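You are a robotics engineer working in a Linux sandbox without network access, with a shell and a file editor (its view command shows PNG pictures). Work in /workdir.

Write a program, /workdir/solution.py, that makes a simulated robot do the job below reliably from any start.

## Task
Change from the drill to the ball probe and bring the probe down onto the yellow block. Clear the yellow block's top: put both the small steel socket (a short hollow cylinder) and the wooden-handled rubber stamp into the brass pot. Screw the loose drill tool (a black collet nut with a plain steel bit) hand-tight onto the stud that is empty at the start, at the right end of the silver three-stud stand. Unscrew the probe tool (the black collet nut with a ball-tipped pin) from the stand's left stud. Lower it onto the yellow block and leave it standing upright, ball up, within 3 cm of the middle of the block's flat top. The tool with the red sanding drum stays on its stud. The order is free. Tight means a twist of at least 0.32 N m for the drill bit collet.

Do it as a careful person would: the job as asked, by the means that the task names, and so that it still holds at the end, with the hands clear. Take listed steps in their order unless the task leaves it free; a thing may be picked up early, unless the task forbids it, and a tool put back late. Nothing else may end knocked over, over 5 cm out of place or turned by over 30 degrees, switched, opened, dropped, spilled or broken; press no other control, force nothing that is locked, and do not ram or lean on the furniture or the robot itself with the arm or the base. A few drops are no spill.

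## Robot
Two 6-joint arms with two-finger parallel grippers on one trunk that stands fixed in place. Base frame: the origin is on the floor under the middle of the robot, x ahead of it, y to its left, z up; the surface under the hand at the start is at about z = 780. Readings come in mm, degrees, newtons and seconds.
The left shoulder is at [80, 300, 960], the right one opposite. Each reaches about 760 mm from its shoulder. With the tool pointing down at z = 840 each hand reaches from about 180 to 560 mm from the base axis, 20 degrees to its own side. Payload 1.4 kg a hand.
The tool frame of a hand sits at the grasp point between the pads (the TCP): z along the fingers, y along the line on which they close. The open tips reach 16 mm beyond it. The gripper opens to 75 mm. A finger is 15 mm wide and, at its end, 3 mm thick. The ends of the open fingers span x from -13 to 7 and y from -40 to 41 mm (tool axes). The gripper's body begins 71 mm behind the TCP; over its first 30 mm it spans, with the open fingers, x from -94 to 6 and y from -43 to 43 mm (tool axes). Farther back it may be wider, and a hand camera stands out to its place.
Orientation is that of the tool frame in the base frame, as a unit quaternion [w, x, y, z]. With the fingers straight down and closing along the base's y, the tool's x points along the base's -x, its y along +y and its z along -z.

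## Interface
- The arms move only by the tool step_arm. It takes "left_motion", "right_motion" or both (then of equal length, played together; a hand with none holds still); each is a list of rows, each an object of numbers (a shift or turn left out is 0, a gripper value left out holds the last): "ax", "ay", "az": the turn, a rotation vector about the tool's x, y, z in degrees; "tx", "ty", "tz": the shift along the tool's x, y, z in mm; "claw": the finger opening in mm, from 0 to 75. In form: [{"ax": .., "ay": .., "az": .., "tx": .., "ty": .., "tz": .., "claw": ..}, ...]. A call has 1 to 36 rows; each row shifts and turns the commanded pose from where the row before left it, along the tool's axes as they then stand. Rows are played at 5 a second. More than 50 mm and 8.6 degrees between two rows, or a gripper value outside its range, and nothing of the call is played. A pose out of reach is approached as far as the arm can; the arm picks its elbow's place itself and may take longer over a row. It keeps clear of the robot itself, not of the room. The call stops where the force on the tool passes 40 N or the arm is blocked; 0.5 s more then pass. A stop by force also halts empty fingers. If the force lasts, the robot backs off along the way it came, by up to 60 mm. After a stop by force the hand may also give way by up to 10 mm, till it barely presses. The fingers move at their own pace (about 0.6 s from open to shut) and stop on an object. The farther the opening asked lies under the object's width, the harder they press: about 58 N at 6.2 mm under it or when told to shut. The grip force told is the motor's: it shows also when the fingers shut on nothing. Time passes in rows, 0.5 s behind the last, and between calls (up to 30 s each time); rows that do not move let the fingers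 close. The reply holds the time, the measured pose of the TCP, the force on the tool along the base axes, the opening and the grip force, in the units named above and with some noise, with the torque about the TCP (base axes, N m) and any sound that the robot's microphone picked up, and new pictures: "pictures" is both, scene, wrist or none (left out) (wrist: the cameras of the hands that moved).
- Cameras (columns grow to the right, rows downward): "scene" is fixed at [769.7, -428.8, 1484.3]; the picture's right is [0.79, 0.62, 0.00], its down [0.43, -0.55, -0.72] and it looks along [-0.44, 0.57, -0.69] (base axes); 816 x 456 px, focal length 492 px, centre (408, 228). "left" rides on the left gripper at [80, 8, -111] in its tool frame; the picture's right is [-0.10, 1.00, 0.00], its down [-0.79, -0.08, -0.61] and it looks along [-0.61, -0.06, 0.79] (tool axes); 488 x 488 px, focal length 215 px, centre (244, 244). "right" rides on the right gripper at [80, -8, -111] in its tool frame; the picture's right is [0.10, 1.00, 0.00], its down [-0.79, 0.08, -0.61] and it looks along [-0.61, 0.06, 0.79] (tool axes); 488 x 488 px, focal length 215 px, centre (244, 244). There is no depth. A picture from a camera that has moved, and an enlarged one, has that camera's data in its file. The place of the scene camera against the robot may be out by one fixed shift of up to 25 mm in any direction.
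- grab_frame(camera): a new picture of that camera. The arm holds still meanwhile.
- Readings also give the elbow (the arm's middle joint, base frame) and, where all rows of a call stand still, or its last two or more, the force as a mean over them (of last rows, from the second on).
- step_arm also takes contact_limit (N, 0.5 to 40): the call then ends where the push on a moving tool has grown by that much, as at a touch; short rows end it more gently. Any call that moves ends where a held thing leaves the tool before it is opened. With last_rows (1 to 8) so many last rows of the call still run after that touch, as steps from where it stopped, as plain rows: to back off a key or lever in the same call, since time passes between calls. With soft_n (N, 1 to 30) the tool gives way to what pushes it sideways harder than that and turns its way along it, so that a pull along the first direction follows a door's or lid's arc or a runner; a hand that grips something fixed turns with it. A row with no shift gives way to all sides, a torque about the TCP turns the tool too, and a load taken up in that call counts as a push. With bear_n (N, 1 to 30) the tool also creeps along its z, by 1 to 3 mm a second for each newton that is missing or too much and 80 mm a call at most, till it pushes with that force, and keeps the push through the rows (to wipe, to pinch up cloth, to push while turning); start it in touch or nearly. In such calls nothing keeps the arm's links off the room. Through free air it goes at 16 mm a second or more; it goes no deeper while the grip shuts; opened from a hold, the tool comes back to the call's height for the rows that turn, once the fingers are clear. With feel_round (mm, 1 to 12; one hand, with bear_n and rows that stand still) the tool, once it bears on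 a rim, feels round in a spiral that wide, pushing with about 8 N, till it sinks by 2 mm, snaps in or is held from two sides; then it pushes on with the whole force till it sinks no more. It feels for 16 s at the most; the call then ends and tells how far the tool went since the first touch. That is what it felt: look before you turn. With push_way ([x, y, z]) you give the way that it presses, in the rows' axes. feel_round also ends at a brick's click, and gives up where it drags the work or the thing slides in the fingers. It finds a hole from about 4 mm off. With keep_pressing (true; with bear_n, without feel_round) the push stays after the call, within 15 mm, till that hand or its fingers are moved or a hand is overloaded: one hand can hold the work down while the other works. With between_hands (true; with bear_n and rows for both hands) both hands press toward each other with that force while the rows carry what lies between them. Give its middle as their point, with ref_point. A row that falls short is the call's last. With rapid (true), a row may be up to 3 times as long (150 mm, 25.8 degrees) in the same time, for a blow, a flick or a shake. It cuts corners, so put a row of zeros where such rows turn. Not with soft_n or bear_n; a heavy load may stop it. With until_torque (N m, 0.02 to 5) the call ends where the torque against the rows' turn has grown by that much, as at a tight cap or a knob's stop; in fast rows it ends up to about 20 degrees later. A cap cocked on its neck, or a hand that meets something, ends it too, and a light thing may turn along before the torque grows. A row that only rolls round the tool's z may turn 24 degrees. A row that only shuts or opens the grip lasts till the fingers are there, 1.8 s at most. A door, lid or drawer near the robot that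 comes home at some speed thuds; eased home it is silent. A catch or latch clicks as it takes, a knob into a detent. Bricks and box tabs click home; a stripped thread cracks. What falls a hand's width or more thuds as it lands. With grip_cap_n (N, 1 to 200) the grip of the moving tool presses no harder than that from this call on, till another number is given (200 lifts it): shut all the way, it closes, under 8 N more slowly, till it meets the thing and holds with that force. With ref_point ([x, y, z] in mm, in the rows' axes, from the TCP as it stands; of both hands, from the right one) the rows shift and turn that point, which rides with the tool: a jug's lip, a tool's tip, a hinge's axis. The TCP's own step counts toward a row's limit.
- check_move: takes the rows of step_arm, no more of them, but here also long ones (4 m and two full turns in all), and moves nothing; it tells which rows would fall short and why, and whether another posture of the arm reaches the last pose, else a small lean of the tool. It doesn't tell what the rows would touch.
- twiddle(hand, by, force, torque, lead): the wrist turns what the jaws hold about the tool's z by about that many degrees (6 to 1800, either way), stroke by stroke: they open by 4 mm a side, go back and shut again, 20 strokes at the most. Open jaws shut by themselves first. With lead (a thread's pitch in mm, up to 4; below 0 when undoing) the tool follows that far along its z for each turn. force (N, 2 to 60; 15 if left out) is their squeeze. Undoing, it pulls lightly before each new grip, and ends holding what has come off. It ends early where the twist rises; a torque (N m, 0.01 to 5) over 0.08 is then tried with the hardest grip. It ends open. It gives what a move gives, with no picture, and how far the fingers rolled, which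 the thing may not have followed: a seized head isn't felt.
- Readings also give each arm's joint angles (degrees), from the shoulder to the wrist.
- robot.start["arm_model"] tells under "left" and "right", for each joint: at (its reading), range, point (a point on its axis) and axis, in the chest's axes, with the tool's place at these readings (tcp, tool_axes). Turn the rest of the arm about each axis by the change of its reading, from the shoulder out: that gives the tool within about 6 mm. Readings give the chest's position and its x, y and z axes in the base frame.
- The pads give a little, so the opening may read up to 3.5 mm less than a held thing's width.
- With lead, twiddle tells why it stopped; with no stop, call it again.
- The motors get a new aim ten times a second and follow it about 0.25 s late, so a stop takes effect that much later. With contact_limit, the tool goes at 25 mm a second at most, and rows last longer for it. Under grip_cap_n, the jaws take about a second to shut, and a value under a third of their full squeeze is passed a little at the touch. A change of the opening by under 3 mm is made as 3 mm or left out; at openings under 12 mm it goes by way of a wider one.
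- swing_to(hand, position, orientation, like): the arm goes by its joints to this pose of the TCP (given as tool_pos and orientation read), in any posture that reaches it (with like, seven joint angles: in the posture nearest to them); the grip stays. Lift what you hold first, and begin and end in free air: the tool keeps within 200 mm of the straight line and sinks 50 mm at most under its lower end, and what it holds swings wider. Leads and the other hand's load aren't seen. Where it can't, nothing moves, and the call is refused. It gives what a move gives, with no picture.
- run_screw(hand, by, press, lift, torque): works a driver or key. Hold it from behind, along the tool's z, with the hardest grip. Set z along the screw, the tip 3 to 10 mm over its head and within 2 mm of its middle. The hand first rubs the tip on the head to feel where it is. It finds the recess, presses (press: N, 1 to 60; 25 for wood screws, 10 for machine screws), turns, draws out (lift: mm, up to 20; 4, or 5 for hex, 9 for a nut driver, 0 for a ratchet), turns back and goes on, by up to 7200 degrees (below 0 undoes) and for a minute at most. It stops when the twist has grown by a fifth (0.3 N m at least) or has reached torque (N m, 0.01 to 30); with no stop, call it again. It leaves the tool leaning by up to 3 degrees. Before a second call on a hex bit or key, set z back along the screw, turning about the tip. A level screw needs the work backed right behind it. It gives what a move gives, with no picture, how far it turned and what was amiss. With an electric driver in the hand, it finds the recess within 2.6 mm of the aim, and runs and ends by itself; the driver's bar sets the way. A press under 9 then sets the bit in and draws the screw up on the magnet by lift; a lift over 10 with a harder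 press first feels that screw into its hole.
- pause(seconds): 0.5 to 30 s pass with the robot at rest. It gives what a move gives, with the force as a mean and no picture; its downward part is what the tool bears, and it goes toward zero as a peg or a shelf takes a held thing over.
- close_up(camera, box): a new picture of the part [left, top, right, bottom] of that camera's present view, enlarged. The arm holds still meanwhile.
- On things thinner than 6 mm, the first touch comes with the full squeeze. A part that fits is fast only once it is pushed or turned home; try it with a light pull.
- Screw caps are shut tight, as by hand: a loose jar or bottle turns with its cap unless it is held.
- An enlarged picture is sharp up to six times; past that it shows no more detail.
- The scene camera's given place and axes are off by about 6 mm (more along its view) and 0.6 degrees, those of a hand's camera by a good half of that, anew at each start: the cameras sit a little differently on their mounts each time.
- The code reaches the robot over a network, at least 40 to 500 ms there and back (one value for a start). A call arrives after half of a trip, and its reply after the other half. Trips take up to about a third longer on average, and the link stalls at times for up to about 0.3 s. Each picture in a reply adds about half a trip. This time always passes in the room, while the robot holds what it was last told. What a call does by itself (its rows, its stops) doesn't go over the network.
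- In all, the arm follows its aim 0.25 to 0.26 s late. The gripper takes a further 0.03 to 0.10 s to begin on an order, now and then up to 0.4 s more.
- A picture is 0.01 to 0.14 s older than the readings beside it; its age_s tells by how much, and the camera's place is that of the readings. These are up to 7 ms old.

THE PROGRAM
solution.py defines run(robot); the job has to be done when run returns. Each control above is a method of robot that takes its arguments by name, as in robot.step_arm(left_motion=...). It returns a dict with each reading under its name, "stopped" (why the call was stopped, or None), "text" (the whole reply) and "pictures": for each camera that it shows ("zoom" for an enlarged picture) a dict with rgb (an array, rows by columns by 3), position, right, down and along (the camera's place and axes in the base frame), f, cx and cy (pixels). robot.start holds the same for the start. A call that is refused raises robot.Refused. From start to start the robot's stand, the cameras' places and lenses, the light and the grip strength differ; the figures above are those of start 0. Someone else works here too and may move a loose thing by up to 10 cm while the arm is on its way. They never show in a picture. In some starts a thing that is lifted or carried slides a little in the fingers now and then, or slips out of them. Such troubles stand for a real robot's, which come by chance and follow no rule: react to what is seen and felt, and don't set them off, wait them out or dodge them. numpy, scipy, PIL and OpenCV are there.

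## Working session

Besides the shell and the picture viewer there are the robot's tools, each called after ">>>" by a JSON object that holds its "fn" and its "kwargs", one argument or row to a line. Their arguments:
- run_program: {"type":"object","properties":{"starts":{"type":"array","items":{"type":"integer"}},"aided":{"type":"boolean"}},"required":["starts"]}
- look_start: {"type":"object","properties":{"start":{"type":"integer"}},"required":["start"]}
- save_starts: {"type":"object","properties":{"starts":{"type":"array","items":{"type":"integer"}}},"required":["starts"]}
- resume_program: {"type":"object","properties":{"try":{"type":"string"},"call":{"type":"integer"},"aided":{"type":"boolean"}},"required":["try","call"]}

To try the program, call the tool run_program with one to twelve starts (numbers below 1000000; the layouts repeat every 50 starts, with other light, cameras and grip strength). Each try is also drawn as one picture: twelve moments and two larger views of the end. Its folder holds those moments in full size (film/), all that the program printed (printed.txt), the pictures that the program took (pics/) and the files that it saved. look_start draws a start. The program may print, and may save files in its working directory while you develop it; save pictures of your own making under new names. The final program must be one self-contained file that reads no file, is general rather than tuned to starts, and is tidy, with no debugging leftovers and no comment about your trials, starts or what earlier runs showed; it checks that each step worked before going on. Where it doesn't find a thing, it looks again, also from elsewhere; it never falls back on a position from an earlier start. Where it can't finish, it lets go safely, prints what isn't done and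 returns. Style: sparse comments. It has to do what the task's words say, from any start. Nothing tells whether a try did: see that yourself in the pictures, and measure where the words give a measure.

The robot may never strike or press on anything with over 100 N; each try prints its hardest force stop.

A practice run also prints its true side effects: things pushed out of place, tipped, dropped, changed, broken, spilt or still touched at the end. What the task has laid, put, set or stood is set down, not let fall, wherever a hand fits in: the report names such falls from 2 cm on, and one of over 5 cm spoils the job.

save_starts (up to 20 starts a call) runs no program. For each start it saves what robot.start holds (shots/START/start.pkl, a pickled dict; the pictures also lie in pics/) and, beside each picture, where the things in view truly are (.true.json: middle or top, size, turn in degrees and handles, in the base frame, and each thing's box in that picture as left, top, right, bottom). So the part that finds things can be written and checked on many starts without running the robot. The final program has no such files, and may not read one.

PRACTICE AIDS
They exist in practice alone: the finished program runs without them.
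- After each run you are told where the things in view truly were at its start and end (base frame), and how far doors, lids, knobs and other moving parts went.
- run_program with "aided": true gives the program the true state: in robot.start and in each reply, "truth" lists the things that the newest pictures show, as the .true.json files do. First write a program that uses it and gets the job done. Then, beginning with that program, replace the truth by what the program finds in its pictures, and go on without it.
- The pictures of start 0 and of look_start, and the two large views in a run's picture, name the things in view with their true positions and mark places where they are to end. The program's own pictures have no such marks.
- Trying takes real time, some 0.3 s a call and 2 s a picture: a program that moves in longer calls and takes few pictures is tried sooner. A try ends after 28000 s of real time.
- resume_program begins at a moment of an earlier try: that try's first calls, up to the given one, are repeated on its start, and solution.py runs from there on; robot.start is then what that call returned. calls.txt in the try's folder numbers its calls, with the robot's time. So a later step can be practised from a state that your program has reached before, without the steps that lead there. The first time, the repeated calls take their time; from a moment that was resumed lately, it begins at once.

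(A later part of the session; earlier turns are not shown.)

```bash
cd /workdir; sed -n 1,270p src/e_job.py
```

```text
# ---------------------------------------------------------------- the job

ASIDES, AROUND, SLANTS = range(-48, 49, 12), range(-120, 121, 12), range(20, 66, 5)
TIGHT = 0.62


class Grasp(NamedTuple):
    cost: float
    pose: Pose
    heading: float
    tilt: float
    hold: Hold


def holding(place, thing, hold, heading, tilt):
    """Hand pose with the pads on a thing that rests at a place."""
    R = swing(Z, place.axis) @ aimed(heading, tilt)
    return Pose(place @ (hold.height * Z) - R @ thing.pad, R)


class Job(Cell):
    def take_stock(self):
        views = self.survey()
        if not self.find_block(views):
            raise Trouble("the yellow block was not found")
        for thing, near, reach in ((self.stamp, self.top.p, 140), (self.socket, self.top.p, 140),
                                   (self.pot, self.stand.pose.p, 400), (self.drill, self.stand.pose.p, 350)):
            matches = [match for view in views for match in self.spot(thing, view, near, reach, thing.stances[:1])]
            thing.pose = max([(SEEN, None), *matches], key=lambda match: match[0])[1]

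    def sight(self, arm, thing, reach):
        """Looks at a thing from where the hand is and updates its pose."""
        share, pose = self.refind(thing, arm.look(thing.pose @ thing.centre, thing.size + reach), thing.pose, reach)
        thing.lost = share <= SEEN
        thing.pose = thing.pose if thing.lost else pose
        return not thing.lost

    def confirm(self, arm, thing, reach):
        before = thing.pose.p
        if not self.sight(arm, thing, reach) or norm(thing.pose.p - before) > 20:
            raise Moved(f"the {thing.name} was not where it had been")

    def sight_on_stand(self, arm, thing, place):
        """Corrects the stand's place by a close look at a stud or at the tool on it."""
        share, pose = self.refind(thing, arm.look(place @ thing.centre, thing.size + 18), place, 14, 2)
        if share <= SEEN:
            raise Trouble(f"the {thing.name} does not show on the stand")
        self.stand.pose = self.stand.pose + (pose.p - place.p)

    def offset_on_stud(self, arm):
        """How far the held nut, resting on the right stud, is off its middle; both are measured in one picture."""
        view = arm.look(self.seat(-1).p, 32)
        view.blockers.remove(self.drill)
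        self.drill.pose = fit(self.drill, self.drill.pose, view, [3, 3, 0.3, 1, 1, 0.01])[0]
        arm.grip = arm.pose.inv @ self.drill.pose
        guess = Pose((*self.seat(-1).p[:2], self.drill.pose.p[2] - THREAD), self.stand.pose.R)
        seat = fit(self.stud, guess, view, [3, 3, 0.1] + [0.01] * 3, [self.drill])[0]
        self.stand.pose = self.stand.pose + (seat.p - self.seat(-1).p)
        return (self.drill.pose.p - seat.p) * (1, 1, 0)

    def check_grip(self, arm):
        """Measures how the held thing sits in the fingers."""
        thing = arm.held
        view = arm.look_in_hand(arm.grip @ thing.centre, thing.size + 14)
        loose = 6 if thing is self.stamp else 1.5
        sd = [4, 1, 4, loose, 6, loose]
        pose, share, _ = fit(thing, arm.grip, view, sd, reaches=(5, 4, 3, 2, 1.2, 0.8))
        if share < SEEN + 0.2:
            places = np.array([(x, 0, z) for x, z in grid((0, 4), 18, 2)])
            attitudes = [arm.grip.turned_about(thing.pad, lean * Y) for lean in range(-32, 33, 8)]
            share, pose, _ = detect(thing, view, places, attitudes, 2, sd, guesses=[pose])[0]
        if share > SEEN:
            arm.grip = pose

    def cameras(self, arm, point, distance, zenith):
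        """Ways to take a picture of a place, each from somewhere else."""
        for eye in self.arms:
            eye.park()
        yield self.look
        for eye, aside in (arm, 0), (arm, 30), (self.other(arm), 0):
            with suppress(Trouble):
                eye.travel(eye.viewpoint(point, distance, zenith, aside * arm.sign))
                yield eye.look

    def find(self, thing, look, near, reach):
        """Searches a picture for the thing and tests the best matches on enlarged ones."""
        tested, best = [], (0.75 if thing is self.socket else 0.62, None, thing.stance)
        for _, guess, stance in self.spot(thing, look(near, reach + thing.size), near, reach, thing.stances):
            if len(tested) < 5 and best[0] < 0.85 and not any(norm(guess.p - at) < 10 and stance is other for at, other in tested):
                tested.append((guess.p, stance))
                thing.rest(stance)
                view = look(guess @ thing.centre, thing.size + 15)
                share, pose = self.refind(thing, view, guess, 10, 4)
                if share > best[0]:
                    best = share, Pose(view.cast(view.project(pose.p), guess), pose.R), stance
        thing.rest(best[2])
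        if best[1]:
            thing.pose, thing.lost = best[1], False
        return bool(best[1])

    def steel_in_pot(self, look):
        """Whether a picture shows bare steel against the brass inside the pot."""
        view = look(self.pot.pose @ self.pot.centre, self.pot.size + 20)
        share, pot = self.refind(self.pot, view, self.pot.pose, 20)
        if share <= SEEN:
            return False
        mouth = pot @ np.insert(grid((0, 0), POT.radius - 7, 1), 2, POT.top, axis=1)
        saturation = lookup(view.tones()[2], view.project(mouth))
        return (view.shows(mouth) & (saturation < 0.42 * np.median(saturation))).sum() > 25

    def search(self, arm, thing):
        """Looks for a thing whose place is not known, with every camera if need be."""
        if self.holder(thing) or thing in self.things():
            return
        near = thing.pose.p if thing.pose else self.top.p if thing in (self.socket, self.stamp) else self.seat(-2).p
        near = np.r_[near[:2], TABLE + 30]
        sunk = thing is self.socket and self.in_pot(Pose(near))
        if not (sunk and any(map(self.steel_in_pot, self.cameras(arm, near, 230, 4)))):
            if norm(arm.pose.p - near) < 200 and self.find(thing, arm.look, near, 120):
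                return
            if any(self.find(thing, look, near, reach) for look, reach in zip(self.cameras(arm, near, 300, 30), (160, 160, 220, 300))):
                return
        if not sunk:
            raise Trouble(f"the {thing.name} was not found")
        # It left the fingers over the mouth and lies nowhere around; no camera sees all of the pot's floor.
        thing.pose, thing.lost = self.pot.pose + POT_FLOOR * Z, False

    # ------------------------------------------------------------ picking and placing

    def grasp_for(self, arm, thing, place, tilts, holds=()):
        """The steepest free grasp with one of the tilts and holds, or None."""
        natural, candidates, holds = arm.heading_to(place.p), [], holds or thing.stance.holds
        for (rank, hold), tilt in itertools.product(enumerate(holds), tilts):
            for aside in [wrap(bearing(place.R[:, 0]) + way - natural) for way in hold.ways] or ASIDES:
                pose = holding(place, thing, hold, natural + aside, tilt)
                candidates.append((20 * rank + abs(tilt) + 0.15 * abs(aside), pose, natural + aside, tilt, hold))
        best = arm.choose(candidates, max(hold.width for hold in holds) + 18, [thing])
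        return best and Grasp(*best)

    def stand_for(self, arm, thing, grip, place, asides=AROUND):
        """The free hand pose that puts a thing held with that grip on a place with the least lean, or None."""
        natural, candidates = arm.heading_to(place.p), []
        for aside, lean in itertools.product(asides, range(-thing.lean, thing.lean + 1, 5)):
            pose = upright(grip, place, natural + aside)
            candidates.append((0.15 * abs(aside) + 8 * abs(lean), pose.turned_about(place.p, -lean * pose.R @ Y) + abs(lean) / 4 * Z))
        best = arm.choose(candidates, thing.width + 14, [thing])

    def close_on(self, arm, thing):
        arm.claw(0)
        if abs(arm.opening - thing.width) > 4:
            arm.claw(thing.width + 18)
            raise Trouble(f"the fingers missed the {thing.name}")

    def pick(self, arm, thing, plan):
        if not plan:
            raise Trouble(f"the {thing.name} is out of reach")
        first, thing.hold = thing.pose, plan.hold

        def grasp():
            return holding(thing.pose, thing, plan.hold, plan.heading + first.twist_to(thing.pose)[5] * (not thing.standing), plan.tilt)

        arm.travel(arm.above(grasp(), thing.headroom), thing.width + 22)
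        self.confirm(arm, thing, 30)
        arm.line(grasp() + 18 * Z, 10)
        arm.settle(grasp() + 15 * Z, 2, 3)
        self.confirm(arm, thing, 10)
        arm.sink(grasp())
        self.close_on(arm, thing)
        arm.held, arm.grip, arm.source = thing, arm.pose.inv @ thing.pose, thing.pose
        arm.line(arm.pose + 22 * Z, 6)
        self.check_grip(arm)

    def release(self, arm, wider, rise):
        thing, arm.held = arm.held, None
        thing.pose = arm.pose @ arm.grip
        arm.claw(arm.opening + wider)
        arm.through([arm.pose + 8 * Z, *(arm.above(arm.pose, up) for up in np.arange(16, rise, 12))])

    def touch_down(self, arm, way):
        made, lag = arm.feel(-way, 10)
        if made >= way:
            raise Trouble(f"the {arm.held.name} met no surface")
        arm.ease(min(lag, 12))

    def set_down(self, arm, place, asides=AROUND):
        """Puts the held thing on a place and sees that it rests there."""
        thing = arm.held

        def plan():
            if not self.is_free(thing, place) or not (pose := self.stand_for(arm, thing, arm.grip, place, asides)):
                raise Trouble(f"the {thing.name} cannot be set down at {place.p.round()}")
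            return pose

        arm.travel(arm.above(plan(), 32))
        self.check_grip(arm)
        goal = plan()
        arm.line(goal + 21 * Z, 6)
        arm.settle(goal + 19 * Z, 3, 3)
        self.touch_down(arm, 38)
        self.release(arm, 16, thing.headroom)
        thing.pose = Pose(thing.pose.p, swing(thing.pose.axis, place.axis) @ thing.pose.R)
        self.confirm(arm, thing, 15)

    def carry(self, arm, thing, place):
        """Moves a thing to a place if the arm has a grasp that serves at both ends."""
        if arm.held is not thing:
            pairs = [[self.grasp_for(arm, thing, pose, [tilt], [hold]) for pose in (thing.pose, place)]
                     for hold in thing.stance.holds for tilt in SLANTS]
            if self.holder(thing) or not any(map(all, pairs)):
                return False
            self.pick(arm, thing, min(filter(all, pairs), key=lambda pair: max(plan.cost for plan in pair))[0])
        self.set_down(arm, place)
        return True

    def righting_grasp(self, arm, thing, pose, places):
        """A grasp of a lying thing from the side of its tip, and a place where the hand can then stand it; or None."""
        lying, hold = thing.stance, thing.stance.holds[0]
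        for (way, tilt), place in itertools.product(((0, -45), (180, 45), (0, -35), (180, 55), (0, -55), (180, 35)), places):
            if plan := self.grasp_for(arm, thing, pose, [tilt], [hold._replace(ways=[way])]):
                if self.stand_for(arm, thing, plan.pose.inv @ pose @ lying.body, place):
                    return plan, place
        return None

    def stand_up(self, thing):
        """Stands a toppled thing on the bench beside the stand; if it lies the wrong way, it is first laid there crosswise."""
        self.let_go()
        for arm in sorted(self.arms, key=lambda arm: norm(thing.pose.p - arm.points[0])):
            places = [self.stand.pose @ Pose((15, arm.sign * y, 0)) for y in (215, 255, 185)]
            places = [Pose((*place.p[:2], TABLE)) for place in places if self.is_free(thing, place)]
            if not self.righting_grasp(arm, thing, thing.pose, places):
                plan = self.grasp_for(arm, thing, thing.pose, range(-45, 66, 10))
                for place, aside in itertools.product(places * bool(plan), sorted(AROUND, key=abs)):
                    grip = plan.pose.inv @ thing.pose
                    if (pose := self.stand_for(arm, thing, grip, place, [aside])) and self.righting_grasp(arm, thing, pose @ grip, places):
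                        self.pick(arm, thing, plan)
                        self.set_down(arm, place, [aside])
                        break
            if found := self.righting_grasp(arm, thing, thing.pose, places):
                self.pick(arm, thing, found[0])
                arm.grip, arm.source = arm.grip @ thing.stance.body, found[1]
                thing.rest(thing.stances[0])
                return self.set_down(arm, found[1])
        raise Trouble(f"the {thing.name} lies where it cannot be stood up")

    def pass_over(self, thing, tilts):
        """The left hand moves a thing to a place on the block where the right hand gets at it."""
        foot = thing.skin[thing.skin[:, 2] < 5][:, :2].max()
        places = [self.top @ Pose((*xy, 0)) for xy in grid((0, 0), 140, 12)]
        places = [place for place in places if self.inside_ring(place.p) > max(foot - 8, 14)
                  and self.left.gap(place.p + np.outer((10, 30), Z), [thing, self.block]) > min(foot + 10, 35)]
        for place in sorted(places, key=lambda place: norm(place.p - self.right.points[0]))[:30]:
            if self.grasp_for(self.right, thing, place, tilts) and self.carry(self.left, thing, place):
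                return
        raise Trouble(f"the {thing.name} cannot be passed to the right hand")

    def fetch(self, thing, tilts):
        """Gets a thing into the right hand at one of the tilts."""
        if not thing.standing and thing is not self.socket:
            self.stand_up(thing)
        if self.right.held is thing:
            return
        if self.left.held is thing or not self.grasp_for(self.right, thing, thing.pose, tilts):
            self.pass_over(thing, tilts)
        self.pick(self.right, thing, self.grasp_for(self.right, thing, thing.pose, tilts))

    # ------------------------------------------------------------ threads
```

```bash
cd /workdir; sed -n 271,540p src/e_job.py
```

```text
    def sweep(self, arm, thing, seat):
        """The rising headings of the longest free stroke around a seat."""
        natural = arm.heading_to(seat.p)
        runs = [[]]
        for heading in natural + np.arange(-104, 105, 8):
            if arm.choose([(0, arm.upright(seat, heading))], thing.width + 14, [thing], 32):
                runs[-1].append(heading)
            else:
                runs.append([])
        run = max(runs, key=len)
        if len(run) < 6:
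            raise Trouble(f"there is no room to turn the {thing.name}")
        return sorted(sorted(run, key=lambda heading: abs(heading - natural))[:16])

    def stroke(self, arm, seat, headings, **options):
        """Turns the hand around a seat from where it is to the last heading."""
        sense = np.sign(headings[-1] - headings[0])
        ahead = [heading for heading in headings if sense * (heading - arm.heading) > 3]
        return arm.through([arm.upright(seat, heading) for heading in ahead or headings[-1:]], **options)

    def grip_on_stud(self, arm, thing, k, heading):
        def over(height):
            return arm.upright(self.seat(k) + height * Z, heading)

        thing.pose = self.seat(k)
        arm.travel(arm.above(over(0), 90), thing.width + 22)
        self.sight_on_stand(arm, thing, self.seat(k))
        arm.line(over(14), 10)
        self.sight_on_stand(arm, thing, self.seat(k))
        arm.line(over(0), 5)
        arm.settle(over(0), 1.5)
        thing.pose = self.seat(k)
        self.close_on(arm, thing)

    def regrip(self, arm, thing, seat, headings):
        arm.claw(thing.width + 16)
        slid = (arm.grip.inv @ thing.pad)[2] - thing.hold.height
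        arm.grip = arm.grip @ Pose(max(0, slid - 3) * Z)
        self.stroke(arm, seat, headings[::-1])
        arm.settle(arm.upright(seat, headings[0]), 1.5, 3)
        self.close_on(arm, thing)

    def comes_off(self, arm, pressed=0.0):
        """Pulls lightly at the gripped nut and tells whether it comes along."""
        risen, lag = arm.feel(9, 16 + pressed, 11 + pressed)
        if risen < 9:
            arm.line(arm.pose + (pressed - lag - risen) * Z)
        return risen >= 9

    def unscrew(self, arm, thing, k, headings):
        height = 0.0
        for _ in range(36):
            self.stroke(arm, self.seat(k) + height * Z, headings)
            height = min(THREAD, height + PITCH * (headings[-1] - headings[0]) / 360)
            if self.comes_off(arm):
                arm.held = thing
                return
            self.regrip(arm, thing, self.seat(k) + height * Z, headings)
        raise Trouble(f"the {thing.name} did not come off")

    def start_thread(self, arm, headings):
        """Sets the nut on the right stud and turns it till it holds against a pull."""
        def over(height):
            return arm.upright(self.seat(-1) + height * Z, headings[0])

        arm.travel(over(32))
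        self.check_grip(arm)
        arm.settle(over(24), 2.5, 3)
        self.sight_on_stand(arm, self.stud, self.seat(-1))
        for _ in range(8):
            arm.line(over(THREAD + 6), 5)
            arm.settle(over(THREAD + 4), 1.2, 4)
            lag = arm.feel(-16, 7)[1]
            for _ in range(3):
                offset = self.offset_on_stud(arm)
                if norm(offset) < 1.2 or norm(offset) > 5:
                    break
                arm.line(arm.pose + -offset)
            if norm(offset) < 2:
                self.stroke(arm, self.seat(-1) + THREAD * Z, headings[:11])
                if not self.comes_off(arm, lag):
                    return arm.ease(lag)
            else:
                arm.line(arm.pose + (lag + 6) * Z)
            self.check_grip(arm)
        raise Trouble("the nut did not catch the thread")

    def tighten(self, arm):
        """Turns on in small steps till the twist, the joints' friction included, is well over what is asked."""
        twists = [0.0]
        while len(twists) < 16 and min(twists[-2:]) < TIGHT:
            arm.through([arm.pose.turned_about(arm.pose @ arm.grip.p, -2.5 * Z)])
            twists.append(arm.reads("moment")[2])
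        return min(twists[-2:]) >= TIGHT

    def mount_drill(self):
        arm, drill = self.right, self.drill
        if not self.threaded:
            self.search(arm, drill)
            self.fetch(drill, SLANTS)
        headings, height = self.sweep(arm, drill, self.seat(-1))[::-1], 0.0
        if self.threaded:
            self.threaded, drill.lost = False, True
            self.grip_on_stud(arm, drill, -1, headings[0])
        else:
            self.start_thread(arm, headings)
            height = THREAD
        self.threaded, arm.held, drill.pose, drill.lost = True, None, self.seat(-1), False
        for _ in range(36):
            stopped = self.stroke(arm, self.seat(-1) + height * Z, headings, until_torque=0.25)
            height = max(0, height - PITCH * (headings[0] - arm.heading) / 360)
            self.regrip(arm, drill, self.seat(-1) + height * Z, headings)
            if stopped and self.tighten(arm):
                break
        else:
            raise Trouble("the drill tool did not come tight")
        if height > THREAD / 2:
            self.unscrew(arm, drill, -1, headings[::-1])
            self.threaded = False
            raise Trouble("the nut jammed on the thread")
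        arm.claw(drill.width + 18)
        arm.line(arm.above(arm.pose, 85))
        self.sight_on_stand(arm, drill, self.seat(-1))

    def move_probe(self):
        arm, probe = self.left, self.probe
        if not self.unscrewed:
            if not (plan := self.grasp_for(arm, probe, self.top, SLANTS, [NUT_HOLD])):
                raise Trouble("there is no room for the probe tool on the block")
            arm.grip = holding(Pose(), probe, NUT_HOLD, 0, plan.tilt).inv
            headings = self.sweep(arm, probe, self.seat(1))
            self.grip_on_stud(arm, probe, 1, headings[0])
            self.unscrew(arm, probe, 1, headings)
            self.unscrewed = True
            self.check_grip(arm)
        self.search(arm, probe)
        if not probe.standing:
            self.stand_up(probe)
        if self.holder(probe) or norm(probe.pose.p - self.top.p) > 20:
            if not any(self.carry(arm, probe, self.top) for arm in self.arms):
                raise Trouble("the probe tool is out of reach")
        if norm(probe.pose.p - self.top.p) > 20:
            raise Trouble("the probe tool stands off the block's middle")

    # ------------------------------------------------------------ the pot

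    def tilts_for_pot(self, thing):
        """The tilts of a grasp with which the right hand then reaches into the pot."""
        arm, over = self.right, self.pot.pose + 100 * Z
        least = next((tilt for tilt in SLANTS
                      if arm.solve(holding(over, thing, thing.hold, arm.heading_to(over.p), tilt), 19) is not None), 55)
        return range(least, 61, 5) if thing is self.stamp else range((least - 10) * thing.standing, 56, 5)

    def socket_release(self, arm):
        """The hand pose that has the socket lowest in the pot and near its far wall."""
        load, natural = arm.grip @ self.socket.skin, arm.heading_to(self.pot.pose.p)
        body = np.vstack([load, arm.body(arm.opening + 6)])
        for drop in range(0, 70, 3):
            candidates = []
            for tilt, aside, out in itertools.product(range(20, 66, 3), (-12, 0, 12), range(8, 25, 4)):
                R = aimed(natural + aside, tilt)
                spot = self.pot.pose.p + turn(Z * (natural + aside)) @ (out * X)
                pose = Pose(spot - (load @ R.T).mean(0) * (1, 1, 0) + (POT_FLOOR + drop - (load @ R.T)[:, 2].min()) * Z, R)
                gap = min(thing.distance(pose @ body) for thing in (self.pot, self.stamp) if thing.pose)
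                if gap > 3.5:
                    candidates.append((-4 * gap - 0.8 * out, pose))
            if best := arm.choose(candidates, arm.opening + 6, [self.pot], 60):
                return best[1]
        raise Trouble("the pot is out of reach")

    def stamp_release(self, arm):
        """The hand pose that stands the stamp in the pot's taper."""
        natural, candidates = arm.heading_to(self.pot.pose.p), []
        place = self.pot.pose + STAMP_SEAT * Z
        for aside, lean in itertools.product(range(-36, 37, 6), (0, 4, 8)):
            pose = arm.upright(place, natural + aside)
            candidates.append((0.1 * abs(aside) + 4 * lean, pose.turned_about(place.p, -lean * pose.R @ Y)))
        if not (best := arm.choose(candidates, self.stamp.width + 10, rise=75)):
            raise Trouble("the pot is out of reach")
        return best[1]

    def put_in_pot(self, thing):
        arm, pot = self.right, self.pot
        self.search(arm, pot)
        self.search(arm, thing)
        if not self.holder(thing) and self.in_pot(thing.pose):
            return
        self.fetch(thing, self.tilts_for_pot(thing))
        release = self.stamp_release if thing is self.stamp else self.socket_release

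        def over_rim(pose, gap):
            return arm.above(pose, pot.pose.p[2] + POT.top + gap - (pose @ arm.grip @ thing.skin)[:, 2].min())

        arm.travel(over_rim(release(arm), 30))
        self.check_grip(arm)
        self.confirm(arm, pot, 25)
        goal = release(arm)
        arm.line(over_rim(goal, 12), 8)
        arm.settle(over_rim(goal, 8), 2, 3)
        self.confirm(arm, pot, 8)
        goal = release(arm)
        arm.settle(over_rim(goal, 4), 1.5)
        if thing is self.stamp:
            arm.line(goal + 22 * Z, 6)
            self.touch_down(arm, 52)
        else:
            arm.line(goal + 6 * Z, 6)
            arm.settle(goal, 2, 3)
        self.release(arm, 10 if thing is self.stamp else 5, 110)
        thing.lost = True
        self.sight(arm, pot, 15)
        self.search(arm, pot)
        self.search(arm, thing)
        if not self.in_pot(thing.pose):
            raise Trouble(f"the {thing.name} is not in the pot")

    # ------------------------------------------------------------ attempts

    def back_off(self):
        for arm in self.arms:
            if arm.away:
                if not arm.held and arm.reads("grasp_force") > 10:
                    arm.claw(arm.opening + 16)
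                arm.line(arm.above(arm.pose, min(60, TABLE + 160 - arm.pose.p[2])), 10)

    def let_go(self):
        """Sets down what a hand still holds: where it came from, else on the block."""
        for arm in filter(lambda arm: arm.held, self.arms):
            for place in [arm.source] * bool(arm.source) + [self.top @ Pose((*xy, 0)) for xy in grid((0, 0), 50, 25)]:
                with suppress(Trouble):
                    if arm.held:
                        self.set_down(arm, place)

    def attempt(self, step, *arguments):
        """Runs a step till it works; gives the last trouble if it never does."""
        patience, reason = 10, None
        while patience > 0:
            try:
                step(*arguments)
                return None
            except Exception as trouble:
                patience, reason = patience - (1 if isinstance(trouble, Moved) else 2), trouble
            with suppress(Trouble, self.robot.Refused):
                self.back_off()
                if patience < 7 and step != self.let_go:
                    self.let_go()
        return reason


def run(robot):
    job = Job(robot)
    drill = "screw the drill tool onto the right stud", job.mount_drill
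    socket = "put the socket into the pot", job.put_in_pot, job.socket
    stamp = "put the stamp into the pot", job.put_in_pot, job.stamp
    probe = "stand the probe tool on the block", job.move_probe
    unready, troubles = job.attempt(job.take_stock), {}
    # The socket gets a second turn, since the stamp may have been in its way.
    for name, *step in drill, socket, stamp, socket, probe:
        if troubles.get(name, True):
            troubles[name] = unready or job.attempt(*step)
            job.attempt(job.let_go)
    for arm in job.arms:
        job.attempt(arm.park)
    for name, trouble in troubles.items():
        if trouble:
            print(f"Not done: {name} ({trouble}).")
```

```bash
cd /workdir; for s in 3 4 5 6; do echo "== $s"; grep -E "^X[-!]|BUG" runs/025_start$s/log.txt | cut -c1-200 | awk '!seen[$0]++'; done; ls runs/025_start2 | head -50 | tr '\n' ' '
```

```text
== 3
X- toppled drill tool [502.9 -79.8 811.4] [ 0.1 -0.9  0.5]
X! pick: toppled
X! mount_drill: toppled
X- find drill tool True True [504.4 -68.3 817. ] {'centre': [503.0, -74.0, 817.0], 'yaw': -124.0, 'tilt': 0, 'foot_top_z': [780.0, 854.0]}
X- toppled socket [593.4 153.6 852. ] [-0.1  0.7  0.7]
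X! carry: toppled
X! pass_over: toppled
X! put_in_pot: toppled
X- find socket True False [588.8 151.1 840.2] {'centre': [592.0, 144.0, 848.0], 'yaw': -43.0, 'tilt': 4, 'foot_top_z': [833.0, 863.0]}
X! pass_over: the socket cannot be passed to the right hand
X! put_in_pot: the socket cannot be passed to the right hand
X- toppled stamp [585.1 170.9 870.6] [-0.   0.7  0.7]
X- find stamp False True  {'centre': [512.0, 187.0, 804.0], 'yaw': -140.0, 'tilt': 112, 'foot_top_z': [757.0, 851.0]}
X- find stamp True False [517.7 194.9 799.7] {'centre': [512.0, 187.0, 804.0], 'yaw': -140.0, 'tilt': 112, 'foot_top_z': [757.0, 851.0]}
X! stand_up: the stamp lies where it cannot be stood up
X! put_in_pot: the stamp lies where it cannot be stood up
X- toppled probe tool [586.2 169.4 865. ] [0.3 0.8 0.5]
X! move_probe: toppled
X- find probe tool False True  {'centre': [875.0, 170.0, 794.0], 'yaw': -168.0, 'tilt': 107, 'foot_top_z': [759.0, 829.0]}
X! search: the probe tool was not found
X! move_probe: the probe tool was not found
== 4
X- toppled drill tool [ 480.5 -123.6  811.4] [-0.3 -0.8  0.5]
X! pick: toppled
X! mount_drill: toppled
X- find drill tool True True [ 481.8 -117.3  816. ] {'centre': [481.0, -115.0, 817.0], 'yaw': -106.0, 'tilt': 0, 'foot_top_z': [780.0, 854.0]}
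X- toppled socket [608.6 139.9 856. ] [-0.6 -0.6  0.6]
X! carry: toppled
X! pass_over: toppled
X! put_in_pot: toppled
X- find socket True False [622.5 150.8 845.4] {'centre': [621.0, 156.0, 848.0], 'yaw': -68.0, 'tilt': 88, 'foot_top_z': [834.0, 861.0]}
X! pick: the left arm does not reach [619. 144. 882.]
X! carry: the left arm does not reach [619. 144. 882.]
X! pass_over: the left arm does not reach [619. 144. 882.]
X! put_in_pot: the left arm does not reach [619. 144. 882.]
X- find socket False False  {'centre': [668.0, -115.0, 792.0], 'yaw': -167.0, 'tilt': 90, 'foot_top_z': [779.0, 805.0]}
X- toppled stamp [598.3 148.4 873.3] [ 0.5 -0.6  0.6]
X- find stamp True True [601.2 130.9 877.1] {'centre': [593.0, 126.0, 876.0], 'yaw': -50.0, 'tilt': 4, 'foot_top_z': [835.0, 918.0]}
X- find stamp True True [ 655.8 -123.   842.3] {'centre': [657.0, -118.0, 842.0], 'yaw': -71.0, 'tilt': 5, 'foot_top_z': [801.0, 882.0]}
X- toppled probe tool [590.1  48.1 861.2] [0.2 0.8 0.5]
X! move_probe: toppled
X- find probe tool True False [625.8  89.8 850.1] {'centre': [616.0, 100.0, 849.0], 'yaw': -80.0, 'tilt': 102, 'foot_top_z': [820.0, 878.0]}
X! stand_up: the probe tool lies where it cannot be stood up
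X! move_probe: the probe tool lies where it cannot be stood up
== 5
X- toppled drill tool [439.2 -93.3 811.4] [ 0.4 -0.8  0.5]
X! pick: toppled
X! mount_drill: toppled
X- find drill tool False True  {'centre': [376.0, -206.0, 766.0], 'yaw': -126.0, 'tilt': 176, 'foot_top_z': [726.0, 805.0]}
X- find drill tool True False [ 403.6 -206.2  797.3] {'centre': [376.0, -206.0, 766.0], 'yaw': -126.0, 'tilt': 176, 'foot_top_z': [726.0, 805.0]}
X! pick: the right arm does not reach [ 382. -202.  810.]
X! stand_up: the right arm does not reach [ 382. -202.  810.]
X! mount_drill: the right arm does not reach [ 382. -202.  810.]
X! pick: the right arm does not reach [ 381. -202.  814.]
X! stand_up: the right arm does not reach [ 381. -202.  814.]
X! mount_drill: the right arm does not reach [ 381. -202.  814.]
X! pick: the right arm does not reach [ 380. -201.  830.]
X! stand_up: the right arm does not reach [ 380. -201.  830.]
X! mount_drill: the right arm does not reach [ 380. -201.  830.]
X! pick: the left arm does not reach [ 428. -132.  852.]
X! stand_up: the left arm does not reach [ 428. -132.  852.]
X! mount_drill: the left arm does not reach [ 428. -132.  852.]
X- toppled socket [555.5 135.5 855.1] [-0.2 -0.8  0.6]
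X! carry: toppled
X! pass_over: toppled
X! put_in_pot: toppled
X- find socket False True  {'centre': [551.0, 129.0, 851.0], 'yaw': -99.0, 'tilt': 4, 'foot_top_z': [836.0, 866.0]}
X- find socket True True [557.7 134.5 848.5] {'centre': [551.0, 129.0, 851.0], 'yaw': -99.0, 'tilt': 4, 'foot_top_z': [836.0, 866.0]}
X- toppled stamp [547.4 142.8 872.2] [ 0.3 -0.8  0.6]
X- find stamp True True [555.3 125.  874.5] {'centre': [546.0, 122.0, 876.0], 'yaw': -139.0, 'tilt': 4, 'foot_top_z': [834.0, 917.0]}
X- find stamp True True [ 619.7 -114.3  840. ] {'centre': [606.0, -120.0, 851.0], 'yaw': -161.0, 'tilt': 0, 'foot_top_z': [812.0, 890.0]}
X- toppled probe tool [563.6 105.3 865.3] [-0.1  0.8  0.5]
X! move_probe: toppled
X- find probe tool True True [541.5  82.5 868.3] {'centre': [531.0, 88.0, 871.0], 'yaw': -83.0, 'tilt': 4, 'foot_top_z': [832.0, 910.0]}
== 6
X- toppled drill tool [ 538.3 -141.7  811.3] [-0.  -0.9  0.5]
X! pick: toppled
X! mount_drill: toppled
X- find drill tool True True [ 543.2 -136.3  815.9] {'centre': [548.0, -128.0, 817.0], 'yaw': -126.0, 'tilt': 0, 'foot_top_z': [780.0, 854.0]}
X- toppled socket [670.6 129.2 854.3] [0.1 0.7 0.7]
X! carry: toppled
X! pass_over: toppled
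X! put_in_pot: toppled
X- find socket True False [661.1 141.2 843.4] {'centre': [658.0, 151.0, 847.0], 'yaw': -5.0, 'tilt': 84, 'foot_top_z': [833.0, 862.0]}
X! pass_over: the socket cannot be passed to the right hand
X! put_in_pot: the socket cannot be passed to the right hand
X- toppled stamp [645.7  45.5 864.8] [0.3 0.7 0.7]
X- find stamp True True [647.9  19.1 863.7] {'centre': [646.0, 32.0, 869.0], 'yaw': -82.0, 'tilt': 4, 'foot_top_z': [827.0, 910.0]}
X- find stamp True True [ 699.1 -130.8  839.4] {'centre': [705.0, -119.0, 835.0], 'yaw': -95.0, 'tilt': 3, 'foot_top_z': [795.0, 875.0]}
X- toppled probe tool [641.   79.4 862.1] [0.3 0.8 0.5]
X! move_probe: toppled
X- find probe tool True False [686.7 119.  856. ] {'centre': [682.0, 131.0, 852.0], 'yaw': -16.0, 'tilt': 102, 'foot_top_z': [815.0, 888.0]}
X! stand_up: the probe tool lies where it cannot be stood up
X! move_probe: the probe tool lies where it cannot be stood up
calls.pkl calls.txt film film.png fit001_stand.jpg fit002_stand.jpg fit003_stand.jpg fit004_stand.jpg fit005_stand.jpg fit006_stand.jpg fit007_stand.jpg fit008_stamp.jpg fit009_stamp.jpg fit010_stamp.jpg fit011_stamp.jpg fit012_socket.jpg fit013_socket.jpg fit014_socket.jpg fit015_socket.jpg fit016_brass.jpg fit017_brass.jpg fit018_drill.jpg fit019_drill.jpg fit020_drill.jpg fit021_drill.jpg fit022_drill.jpg fit023_drill.jpg fit024_drill.jpg fit025_drill.jpg fit026_drillfit.jpg fit027_drill.jpg fit028_drill.jpg fit029_drill.jpg fit030_drill.jpg fit031_drill.jpg fit032_drill.jpg fit033_drill.jpg fit034_drill.jpg fit035_drillfit.jpg fit036_drillfit.jpg fit037_stud.jpg fit038_drillfit.jpg fit039_studfit.jpg fit040_drill.jpg fit041_socket.jpg fit042_socket.jpg fit043_socketfit.jpg fit044_socket.jpg fit045_socket.jpg fit046_socket.jpg 
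```

```bash
cd /workdir; cat dev/dbg.py; cat dev/scen.py; cat dev/faults.py; cat dev/plan.py; cat dev/ed.py
```

```text
"Development wrapper: logs calls, keeps pictures and fits."
import sys, pickle, time, traceback, numpy as np, cv2
import core
from core import *
np.set_printoptions(precision=1,suppress=True,linewidth=220)
LOG=open('log.txt','w',buffering=1)
def log(*a): print(*a,file=LOG)
class Spy:
    def __init__(s,robot):
        s.r=robot; s.start=robot.start; s.Refused=robot.Refused; s.n=0; s.truth={t['name']:t for t in robot.start.get('truth',[])}; s.calls=[]
    def __getattr__(s,name):
        def f(**k):
            r=getattr(s.r,name)(**k); s.n+=1
            for t in r.get('truth',[]): s.truth[t['name']]=t
            h='left' if 'left_motion' in k or k.get('hand')=='left' or k.get('camera')=='left' else 'right'
            rows=k.get(h+'_motion',[]); o={a:b for a,b in k.items() if not a.endswith('motion')}
            ex=[l for l in r['text'].split('\n') if not l.startswith(('left_','right_','time_s','chest','left joints','right joints','(truth','truth'))]
            if name in('close_up','grab_frame'): log(f'#{s.n} {name} {o}')
            else: log(f"#{s.n} t={r.get('time_s')} {name} {h[0]} n={len(rows)} {[round(x['claw'],1) for x in rows if 'claw' in x] or ''} {o or ''} p={r.get(h+'_tool_pos')} F={r.get(h+'_contact_force')} M={r.get(h+'_moment')} w={r.get(h+'_grip_width')} g={r.get(h+'_grasp_force')}",*([f"STOP {r['stopped']}"] if r['stopped'] else []),*[e[:400] for e in ex])
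            s.calls.append((name,k,r))
            return r
        return f
N=[0]
def overlay(view,P,tag):
    im=np.clip(np.exp(view.log)-20,0,255); im=(255*(im/255)**.75).astype(np.uint8)
    for u,v in view.project(P).round().astype(int):
        if 0<=v<im.shape[0] and 0<=u<im.shape[1]: im[v,u]=(0,255,0)
    N[0]+=1; cv2.imwrite(f'fit{N[0]:03d}_{tag}.jpg',im[...,::-1],[1,93])
def show(thing,pose,view,tag=''):
    overlay(view,thing.outline(pose,view.pose.p,.8)[0] if pose else np.zeros((0,3)),thing.name.split()[0]+tag)
_detect=core.detect
def detect(thing,view,*a,**k):
    t=time.process_time(); R=_detect(thing,view,*a,**k); r=R[0]; show(thing,r[1],view)
    log(f'   detect[{N[0]}] {thing.name}{"" if thing.standing else " lying"}',*( [r[1].p,turn_of(r[1].R)] if r[1] else []),'share %.2f'%r[0],'%.1fs'%(time.process_time()-t)); return R
core.detect=detect
_ff=core.find_fingers
def find_fingers(view,w):
    r=_ff(view,w); log('   fingers',r[0],'%.2f'%r[1]); return r
core.find_fingers=find_fingers
def wrap_run(body):
    def run(robot):
        s=Spy(robot)
        try: body(s)
        except BaseException: log(traceback.format_exc()); print(traceback.format_exc()[-400:])
        finally:
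            for n,k,r in s.calls: r.pop('text',None)
            pickle.dump((dict(robot.start),s.calls),open('calls.pkl','wb'))
    return run
_fit=core.fit
def fit(thing,pose,views,*a,**k):
    r=_fit(thing,pose,views,*a,**k)
    if sys._getframe(1).f_code.co_name not in ('detect',):
        show(thing,r[0],views,'fit'); log(f'   fit[{N[0]}] {thing.name}',r[0].p,turn_of(r[0].R),'moved',pose.twist_to(r[0]),'share %.2f'%r[1])
    return r
core.fit=fit
def tr(robot,name):
    t=robot.truth[name]; return {k:t[k] for k in t if k in('centre','yaw','tilt','foot_top_z')}
def save(c,name):
    r,c.robot=c.robot,None; rd=c.reading; c.reading={k:v for k,v in rd.items() if k!='pictures'}
    pickle.dump(c,open(f'{name}.pkl','wb')); c.robot,c.reading=r,rd; log('SAVED',name,'after call',getattr(r,'n',None))
def load(path,robot):
    c=pickle.load(open(path,'rb')); c.robot=robot; c.reading.update(robot.start); return c
TH='stand probe drill pot socket stamp'.split()
def dump(c,path):
    pk=lambda p: p and (p.p,p.R)
    idx=lambda t: [s is t.stance for s in t.stances].index(True) if hasattr(t,'stances') else 0
    pickle.dump(dict(things={k:(pk(t.pose),t.lost,idx(t),getattr(t,'width',0)) for k in TH for t in [getattr(c,k)]},top=pk(c.top),rim=c.rim,block=c.block.parts[0][0].corners,flags=(c.threaded,c.unscrewed),shift=getattr(c,'scene_shift',np.zeros(3)),
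      arms=[(a.error,a.lead,pk(a.mount),a.away,next((k for k in TH if getattr(c,k) is a.held),None),pk(a.grip)) for a in c.arms]),open(path,'wb'))
def restore(run,name,robot):
    class R: pass
    r=R(); r.start=pickle.load(open(f'/workdir/runs/{run}/calls.pkl','rb'))[0]; c=core.Job(r); c.robot=robot; c.reading.update(robot.start)
    d=pickle.load(open(name if '/' in name else f'/workdir/runs/{run}/{name}.pkl','rb')); P=lambda p:p and Pose(*p)
    for k,(p,lost,i,w) in d['things'].items(): t=getattr(c,k); t.pose,t.lost=P(p),lost; t.rest(t.stances[i]); t.hold=min(t.stance.holds,key=lambda h:abs(h.width-w))
    c.top,c.rim,(c.threaded,c.unscrewed),c.scene_shift=P(d['top']),d['rim'],d['flags'],d['shift']; c.block=Thing('yellow block',[Hull(d['block'])],pose=Pose())
    for a,(e,l,m,aw,h,g) in zip(c.arms,d['arms']): a.error,a.lead,a.mount,a.away,a.held,a.grip=e,l,P(m),aw,h and getattr(c,h),P(g)
    return c
def trace(cls,name):
    f=getattr(cls,name)
    def g(self,*a,**k):
        if name!='feel': log(f'X> {name}',*[x.name for x in a if isinstance(x,Thing)],*[x for x in a if isinstance(x,(int,float))])
        if name in('put_in_pot','move_probe','mount_drill','pick','set_down','release','search','stand_up'): dump(self,f'state_{getattr(self.robot,"n",0):03d}.pkl')
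        t=time.process_time()
        try: r=f(self,*a,**k)
        except Trouble as e: log(f'X! {name}: {e}'); raise
        except Exception: log('X! BUG',traceback.format_exc()); raise
        if name=='feel' and a[0]>0: return r
        if name in ('comes_off','tighten','offset_on_stud','check_grip','feel'): log('X<',name,np.array(r,float) if r is not None else None)
        if name.endswith('_release'):
            arm=a[0]; log('X<',name,r.p-self.pot.pose.p,'tilt %.0f'%angle(r.axis,-Z),'low %.0f'%((r@arm.grip@arm.held.skin)[:,2].min()-784),'%.1fs'%(time.process_time()-t))
        return r
    setattr(cls,name,g)
for n in 'take_stock mount_drill put_in_pot move_probe pick set_down search pass_over start_thread unscrew grip_on_stud back_off tighten offset_on_stud socket_release stamp_release release let_go stand_up carry'.split():
    if hasattr(core.Job,n): trace(core.Job,n)
trace(core.Arm,'feel')
BOTH="print(job.attempt(job.put_in_pot,job.socket)); print(job.attempt(job.put_in_pot,job.stamp))"
S={315.0:('020_start15','state_175',"a=job.right; job.socket.pose=a.pose@a.grip; job.socket.lost=True; a.held=None; job.back_off();"+BOTH),
   371.1:('020_start12','state_204',"job.socket.lost=True;"+BOTH),
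   349.9:('020_start16','state_200',"job.release(job.right,5,110); job.socket.lost=True; job.sight(job.right,job.pot,15);"+BOTH)}
def pick(t): return S[min(S,key=lambda k:abs(k-t))]
"Practice only: lays each thing on its side once, to exercise the recovery."
from dbg import *
import core
WHICH={'drill tool','socket','stamp','probe tool'}
def body(robot):
    rng=np.random.default_rng(int(robot.start['pictures']['scene']['rgb'].sum())%100000); done=set()
    check=core.Job.check_grip
    def hook(job,arm):
        check(job,arm); t=arm.held
        if t.name in done or t.name not in WHICH: return
        done.add(t.name)
        for _ in range(400):
            if t is job.drill: place=Pose(np.r_[arm.source.p[:2]+rng.uniform(-1,1,2)*(35,25)+(-25,-10),TABLE])
            else: place=job.top@Pose(np.r_[rng.uniform(-1,1,2)*(20,35)+(-25,0),0])
            a=rng.uniform(0,360); axis=turn(Z*a)@X
            pose=arm.upright(place,arm.heading_to(place.p)+rng.uniform(-40,40)).turned_about(place.p,axis*(62 if t.lean>20 else 50))
            pose=pose+(place.p[2]+14-(pose@arm.grip@t.skin)[:,2].min())*Z
            if t is not job.drill: pose=pose+(place.p-(pose@arm.grip@t.centre))*(1,1,0)
            if arm.choose([(0,pose)],t.width+25,[t],60) and job.is_free(t,pose@arm.grip,12): break
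        else: log('X- no topple',t.name); return
        arm.travel(pose+40*Z); arm.line(pose); arm.held=None; arm.claw(min(75,t.width+25)); job.call('pause',seconds=1)
        t.pose,t.lost=pose@arm.grip,True; log('X- toppled',t.name,t.pose.p,t.pose.axis)
        raise Moved('toppled')
    core.Job.check_grip=hook
    fd=core.Job.find
    def find(job,t,*a):
        r=fd(job,t,*a); name={'drill tool':'drill bit collet','probe tool':'ball probe collet','stamp':'rubber stamp'}.get(t.name,t.name)
        log('X- find',t.name,r,t.standing,t.pose@t.centre if r else '',tr(robot,name) if name in robot.truth else ''); return r
    core.Job.find=find
    core.run(robot)
from fake import *
def virtual(c,talk=True):
    j3=lambda a,p:int(a.solve(p,3)[2])
    def pick(arm,thing,g):
        if not g: raise Trouble('reach')
        thing.hold=g.hold; arm.held,arm.grip=thing,g.pose.inv@thing.pose
        if talk: print('  pick',thing.name,arm.side,'tilt',g.tilt,'J3',j3(arm,g.pose),g.hold)
        c.trace+=arm.side[0]
    def sd(arm,place,asides=AROUND):
        t=arm.held; pose=c.stand_for(arm,t,arm.grip,place,asides)
        if not pose: raise Trouble('set')
        q=pose@arm.grip; t.pose=Pose(place.p,swing(q.axis,place.axis)@q.R); arm.held=None
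        if talk: print('  set',place.p,'lean %.0f tilt %.0f head %.0f'%(angle(q.axis,place.axis),angle(pose.axis,-Z),wrap(bearing(pose.R@Y)-90)),arm.solve(pose,3))
    c.pick,c.set_down,c.trace=pick,sd,''
    return j3
if __name__=='__main__':
  for off in OFFS:
    c=fake(off,Job); print(off); L,Rr=c.left,c.right; j3=virtual(c)
    c.fetch(c.drill,SLANTS)
    h=c.sweep(Rr,c.drill,c.seat(-1)); print('  sweep',int(h[-1]-h[0])); Rr.held=None; c.drill.pose=c.seat(-1)
    for thing in c.socket,c.stamp:
        arm,pot=Rr,c.pot; t=time.time()
        c.fetch(thing, c.tilts_for_pot(thing)); c.reading['right_grip_width']=thing.width-1.5
        r=(c.stamp_release if thing is c.stamp else c.socket_release)(arm)
        print('  release tilt %.0f low %.0f lean %.0f'%(angle(r.axis,-Z),(r@arm.grip@thing.skin)[:,2].min()-787,angle((r@arm.grip).axis,Z)),'J3',j3(arm,r),'%.1fs'%(time.time()-t)); arm.held=None; thing.pose=None
    g=c.grasp_for(L,c.probe,c.top,SLANTS,[NUT_HOLD]); L.grip=holding(Pose(),c.probe,NUT_HOLD,0,g.tilt).inv; h=c.sweep(L,c.probe,c.seat(1)); print('  probe tilt',g[3],'J3',j3(L,g[1]),'sweep',int(h[-1]-h[0]))
    L.held=c.probe; c.carry(L,c.probe,c.top)
def sub(f,a,b,n=1):
    s=open(f).read(); assert s.count(a)==n,(f,a,s.count(a)); open(f,'w').write(s.replace(a,b))
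def between(f,a,b,new):
    s=open(f).read(); i=s.index(a); j=s.index(b,i); open(f,'w').write(s[:i]+new+s[j:])
G,V,A,C,J=('/workdir/src/'+n for n in('a_geom.py','b_vision.py','c_arm.py','d_cell.py','e_job.py'))
```

```bash
cd /workdir/dev; cat fake.py; ls ../runs/025_start2/state* ../runs/025_start6/state* ../runs/025_start3/state* | xargs -n1 basename | tr '\n' ' '; grep -nE "^X> (put_in_pot|pass_over)" -B1 ../runs/025_start2/log.txt | cut -c1-120 | head -60
```

```text
import sys,os; sys.path.insert(0,'/workdir/dev')
import pickle,numpy as np,cv2,time
from core import *
import core
np.set_printoptions(precision=1,suppress=True,linewidth=220)
class R: pass
def fake(off,cls=None):
    r=R(); r.start=pickle.load(open('/workdir/shots/0/start.pkl','rb')); c=(cls or Cell)(r); o=np.r_[off,0]
    c.stand.pose=Pose(o+(400,80,780)); c.probe.pose=c.seat(1)
    c.top=Pose(o+(580,110,835),turn(4*X))
    c.rim=np.array([(-80,-70),(-45,-118),(45,-118),(80,-70),(80,70),(45,118),(-45,118),(-80,70)],np.float32); edge=c.rim
    corners = [c.top @ np.c_[edge + unit(edge) * wider, np.full(len(edge), z)] for wider, z in ((16, 0), (32, -15), (38, -70))]
    c.block = Thing("yellow block", [Hull(np.vstack(corners))], pose=Pose())
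    c.stamp.pose=c.top@Pose((0,-32,0)); c.socket.pose=c.top@Pose((0,34,0)); c.pot.pose=Pose(o+(600,-120,780)); c.drill.pose=Pose(o+(490,-110,780))
    return c
OFFS=[(0,0),(100,0),(50,-50),(50,50),(50,0)]
state_026.pkl state_043.pkl state_045.pkl state_137.pkl state_155.pkl state_158.pkl state_159.pkl state_160.pkl state_161.pkl state_162.pkl state_177.pkl state_179.pkl state_207.pkl state_210.pkl state_212.pkl state_213.pkl state_214.pkl state_215.pkl state_216.pkl state_217.pkl state_362.pkl state_391.pkl state_431.pkl state_459.pkl state_476.pkl state_029.pkl state_046.pkl state_048.pkl state_158.pkl state_177.pkl state_182.pkl state_202.pkl state_211.pkl state_212.pkl state_213.pkl state_214.pkl state_215.pkl state_216.pkl state_217.pkl state_218.pkl state_219.pkl state_220.pkl state_221.pkl state_359.pkl state_378.pkl state_392.pkl state_406.pkl state_422.pkl state_033.pkl state_051.pkl state_053.pkl state_153.pkl state_184.pkl state_187.pkl state_217.pkl state_220.pkl state_253.pkl state_258.pkl state_260.pkl state_261.pkl state_262.pkl state_263.pkl state_264.pkl state_265.pkl state_401.pkl state_425.pkl state_426.pkl state_427.pkl state_428.pkl state_429.pkl 199-X> let_go
200:X> put_in_pot socket
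--
228-#155 t=270.0 step_arm r n=7   p=[600.7, 84.9, 931.9] F=[0.6, 0.2, -2.6] M=[0.08, -0.05, 0.02] w=43.2 g=0.0
229:X> put_in_pot socket
--
239-X- find socket True False [595.5  88.5 842.6] {'centre': [590.0, 79.0, 846.0], 'yaw': -104.0, 'tilt': 89, 'foot_top_
240:X> pass_over socket
--
252-#158 t=282.7 step_arm r n=2   p=[601.6, 84.8, 944.9] F=[-0.8, -1.8, -3.5] M=[0.04, -0.07, -0.01] w=43.2 g=0.0
253:X> put_in_pot socket
--
255-X> search socket
256:X> pass_over socket
--
269-X> let_go
270:X> put_in_pot socket
--
272-X> search socket
273:X> pass_over socket
--
286-X> let_go
287:X> put_in_pot socket
--
289-X> search socket
290:X> pass_over socket
--
303-X> let_go
304:X> put_in_pot socket
--
306-X> search socket
307:X> pass_over socket
--
321-X> let_go
322:X> put_in_pot stamp
--
347-#177 t=337.5 step_arm r n=4   p=[598.7, 29.3, 945.5] F=[5.7, 2.4, -1.8] M=[0.0, 0.02, 0.01] w=56.8 g=0.1
348:X> put_in_pot stamp
--
418-X> let_go
419:X> put_in_pot socket
--
421-X> search socket
422:X> pass_over socket
--
433-#213 t=386.8 step_arm r n=1   p=[648.3, -176.8, 953.9] F=[-0.1, 0.0, -2.2] M=[0.02, -0.08, -0.03] w=39.7 g=0.0
434:X> put_in_pot socket
--
436-X> search socket
437:X> pass_over socket
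--
449-X> let_go
450:X> put_in_pot socket
--
452-X> search socket
453:X> pass_over socket
--
465-X> let_go
466:X> put_in_pot socket
--
```

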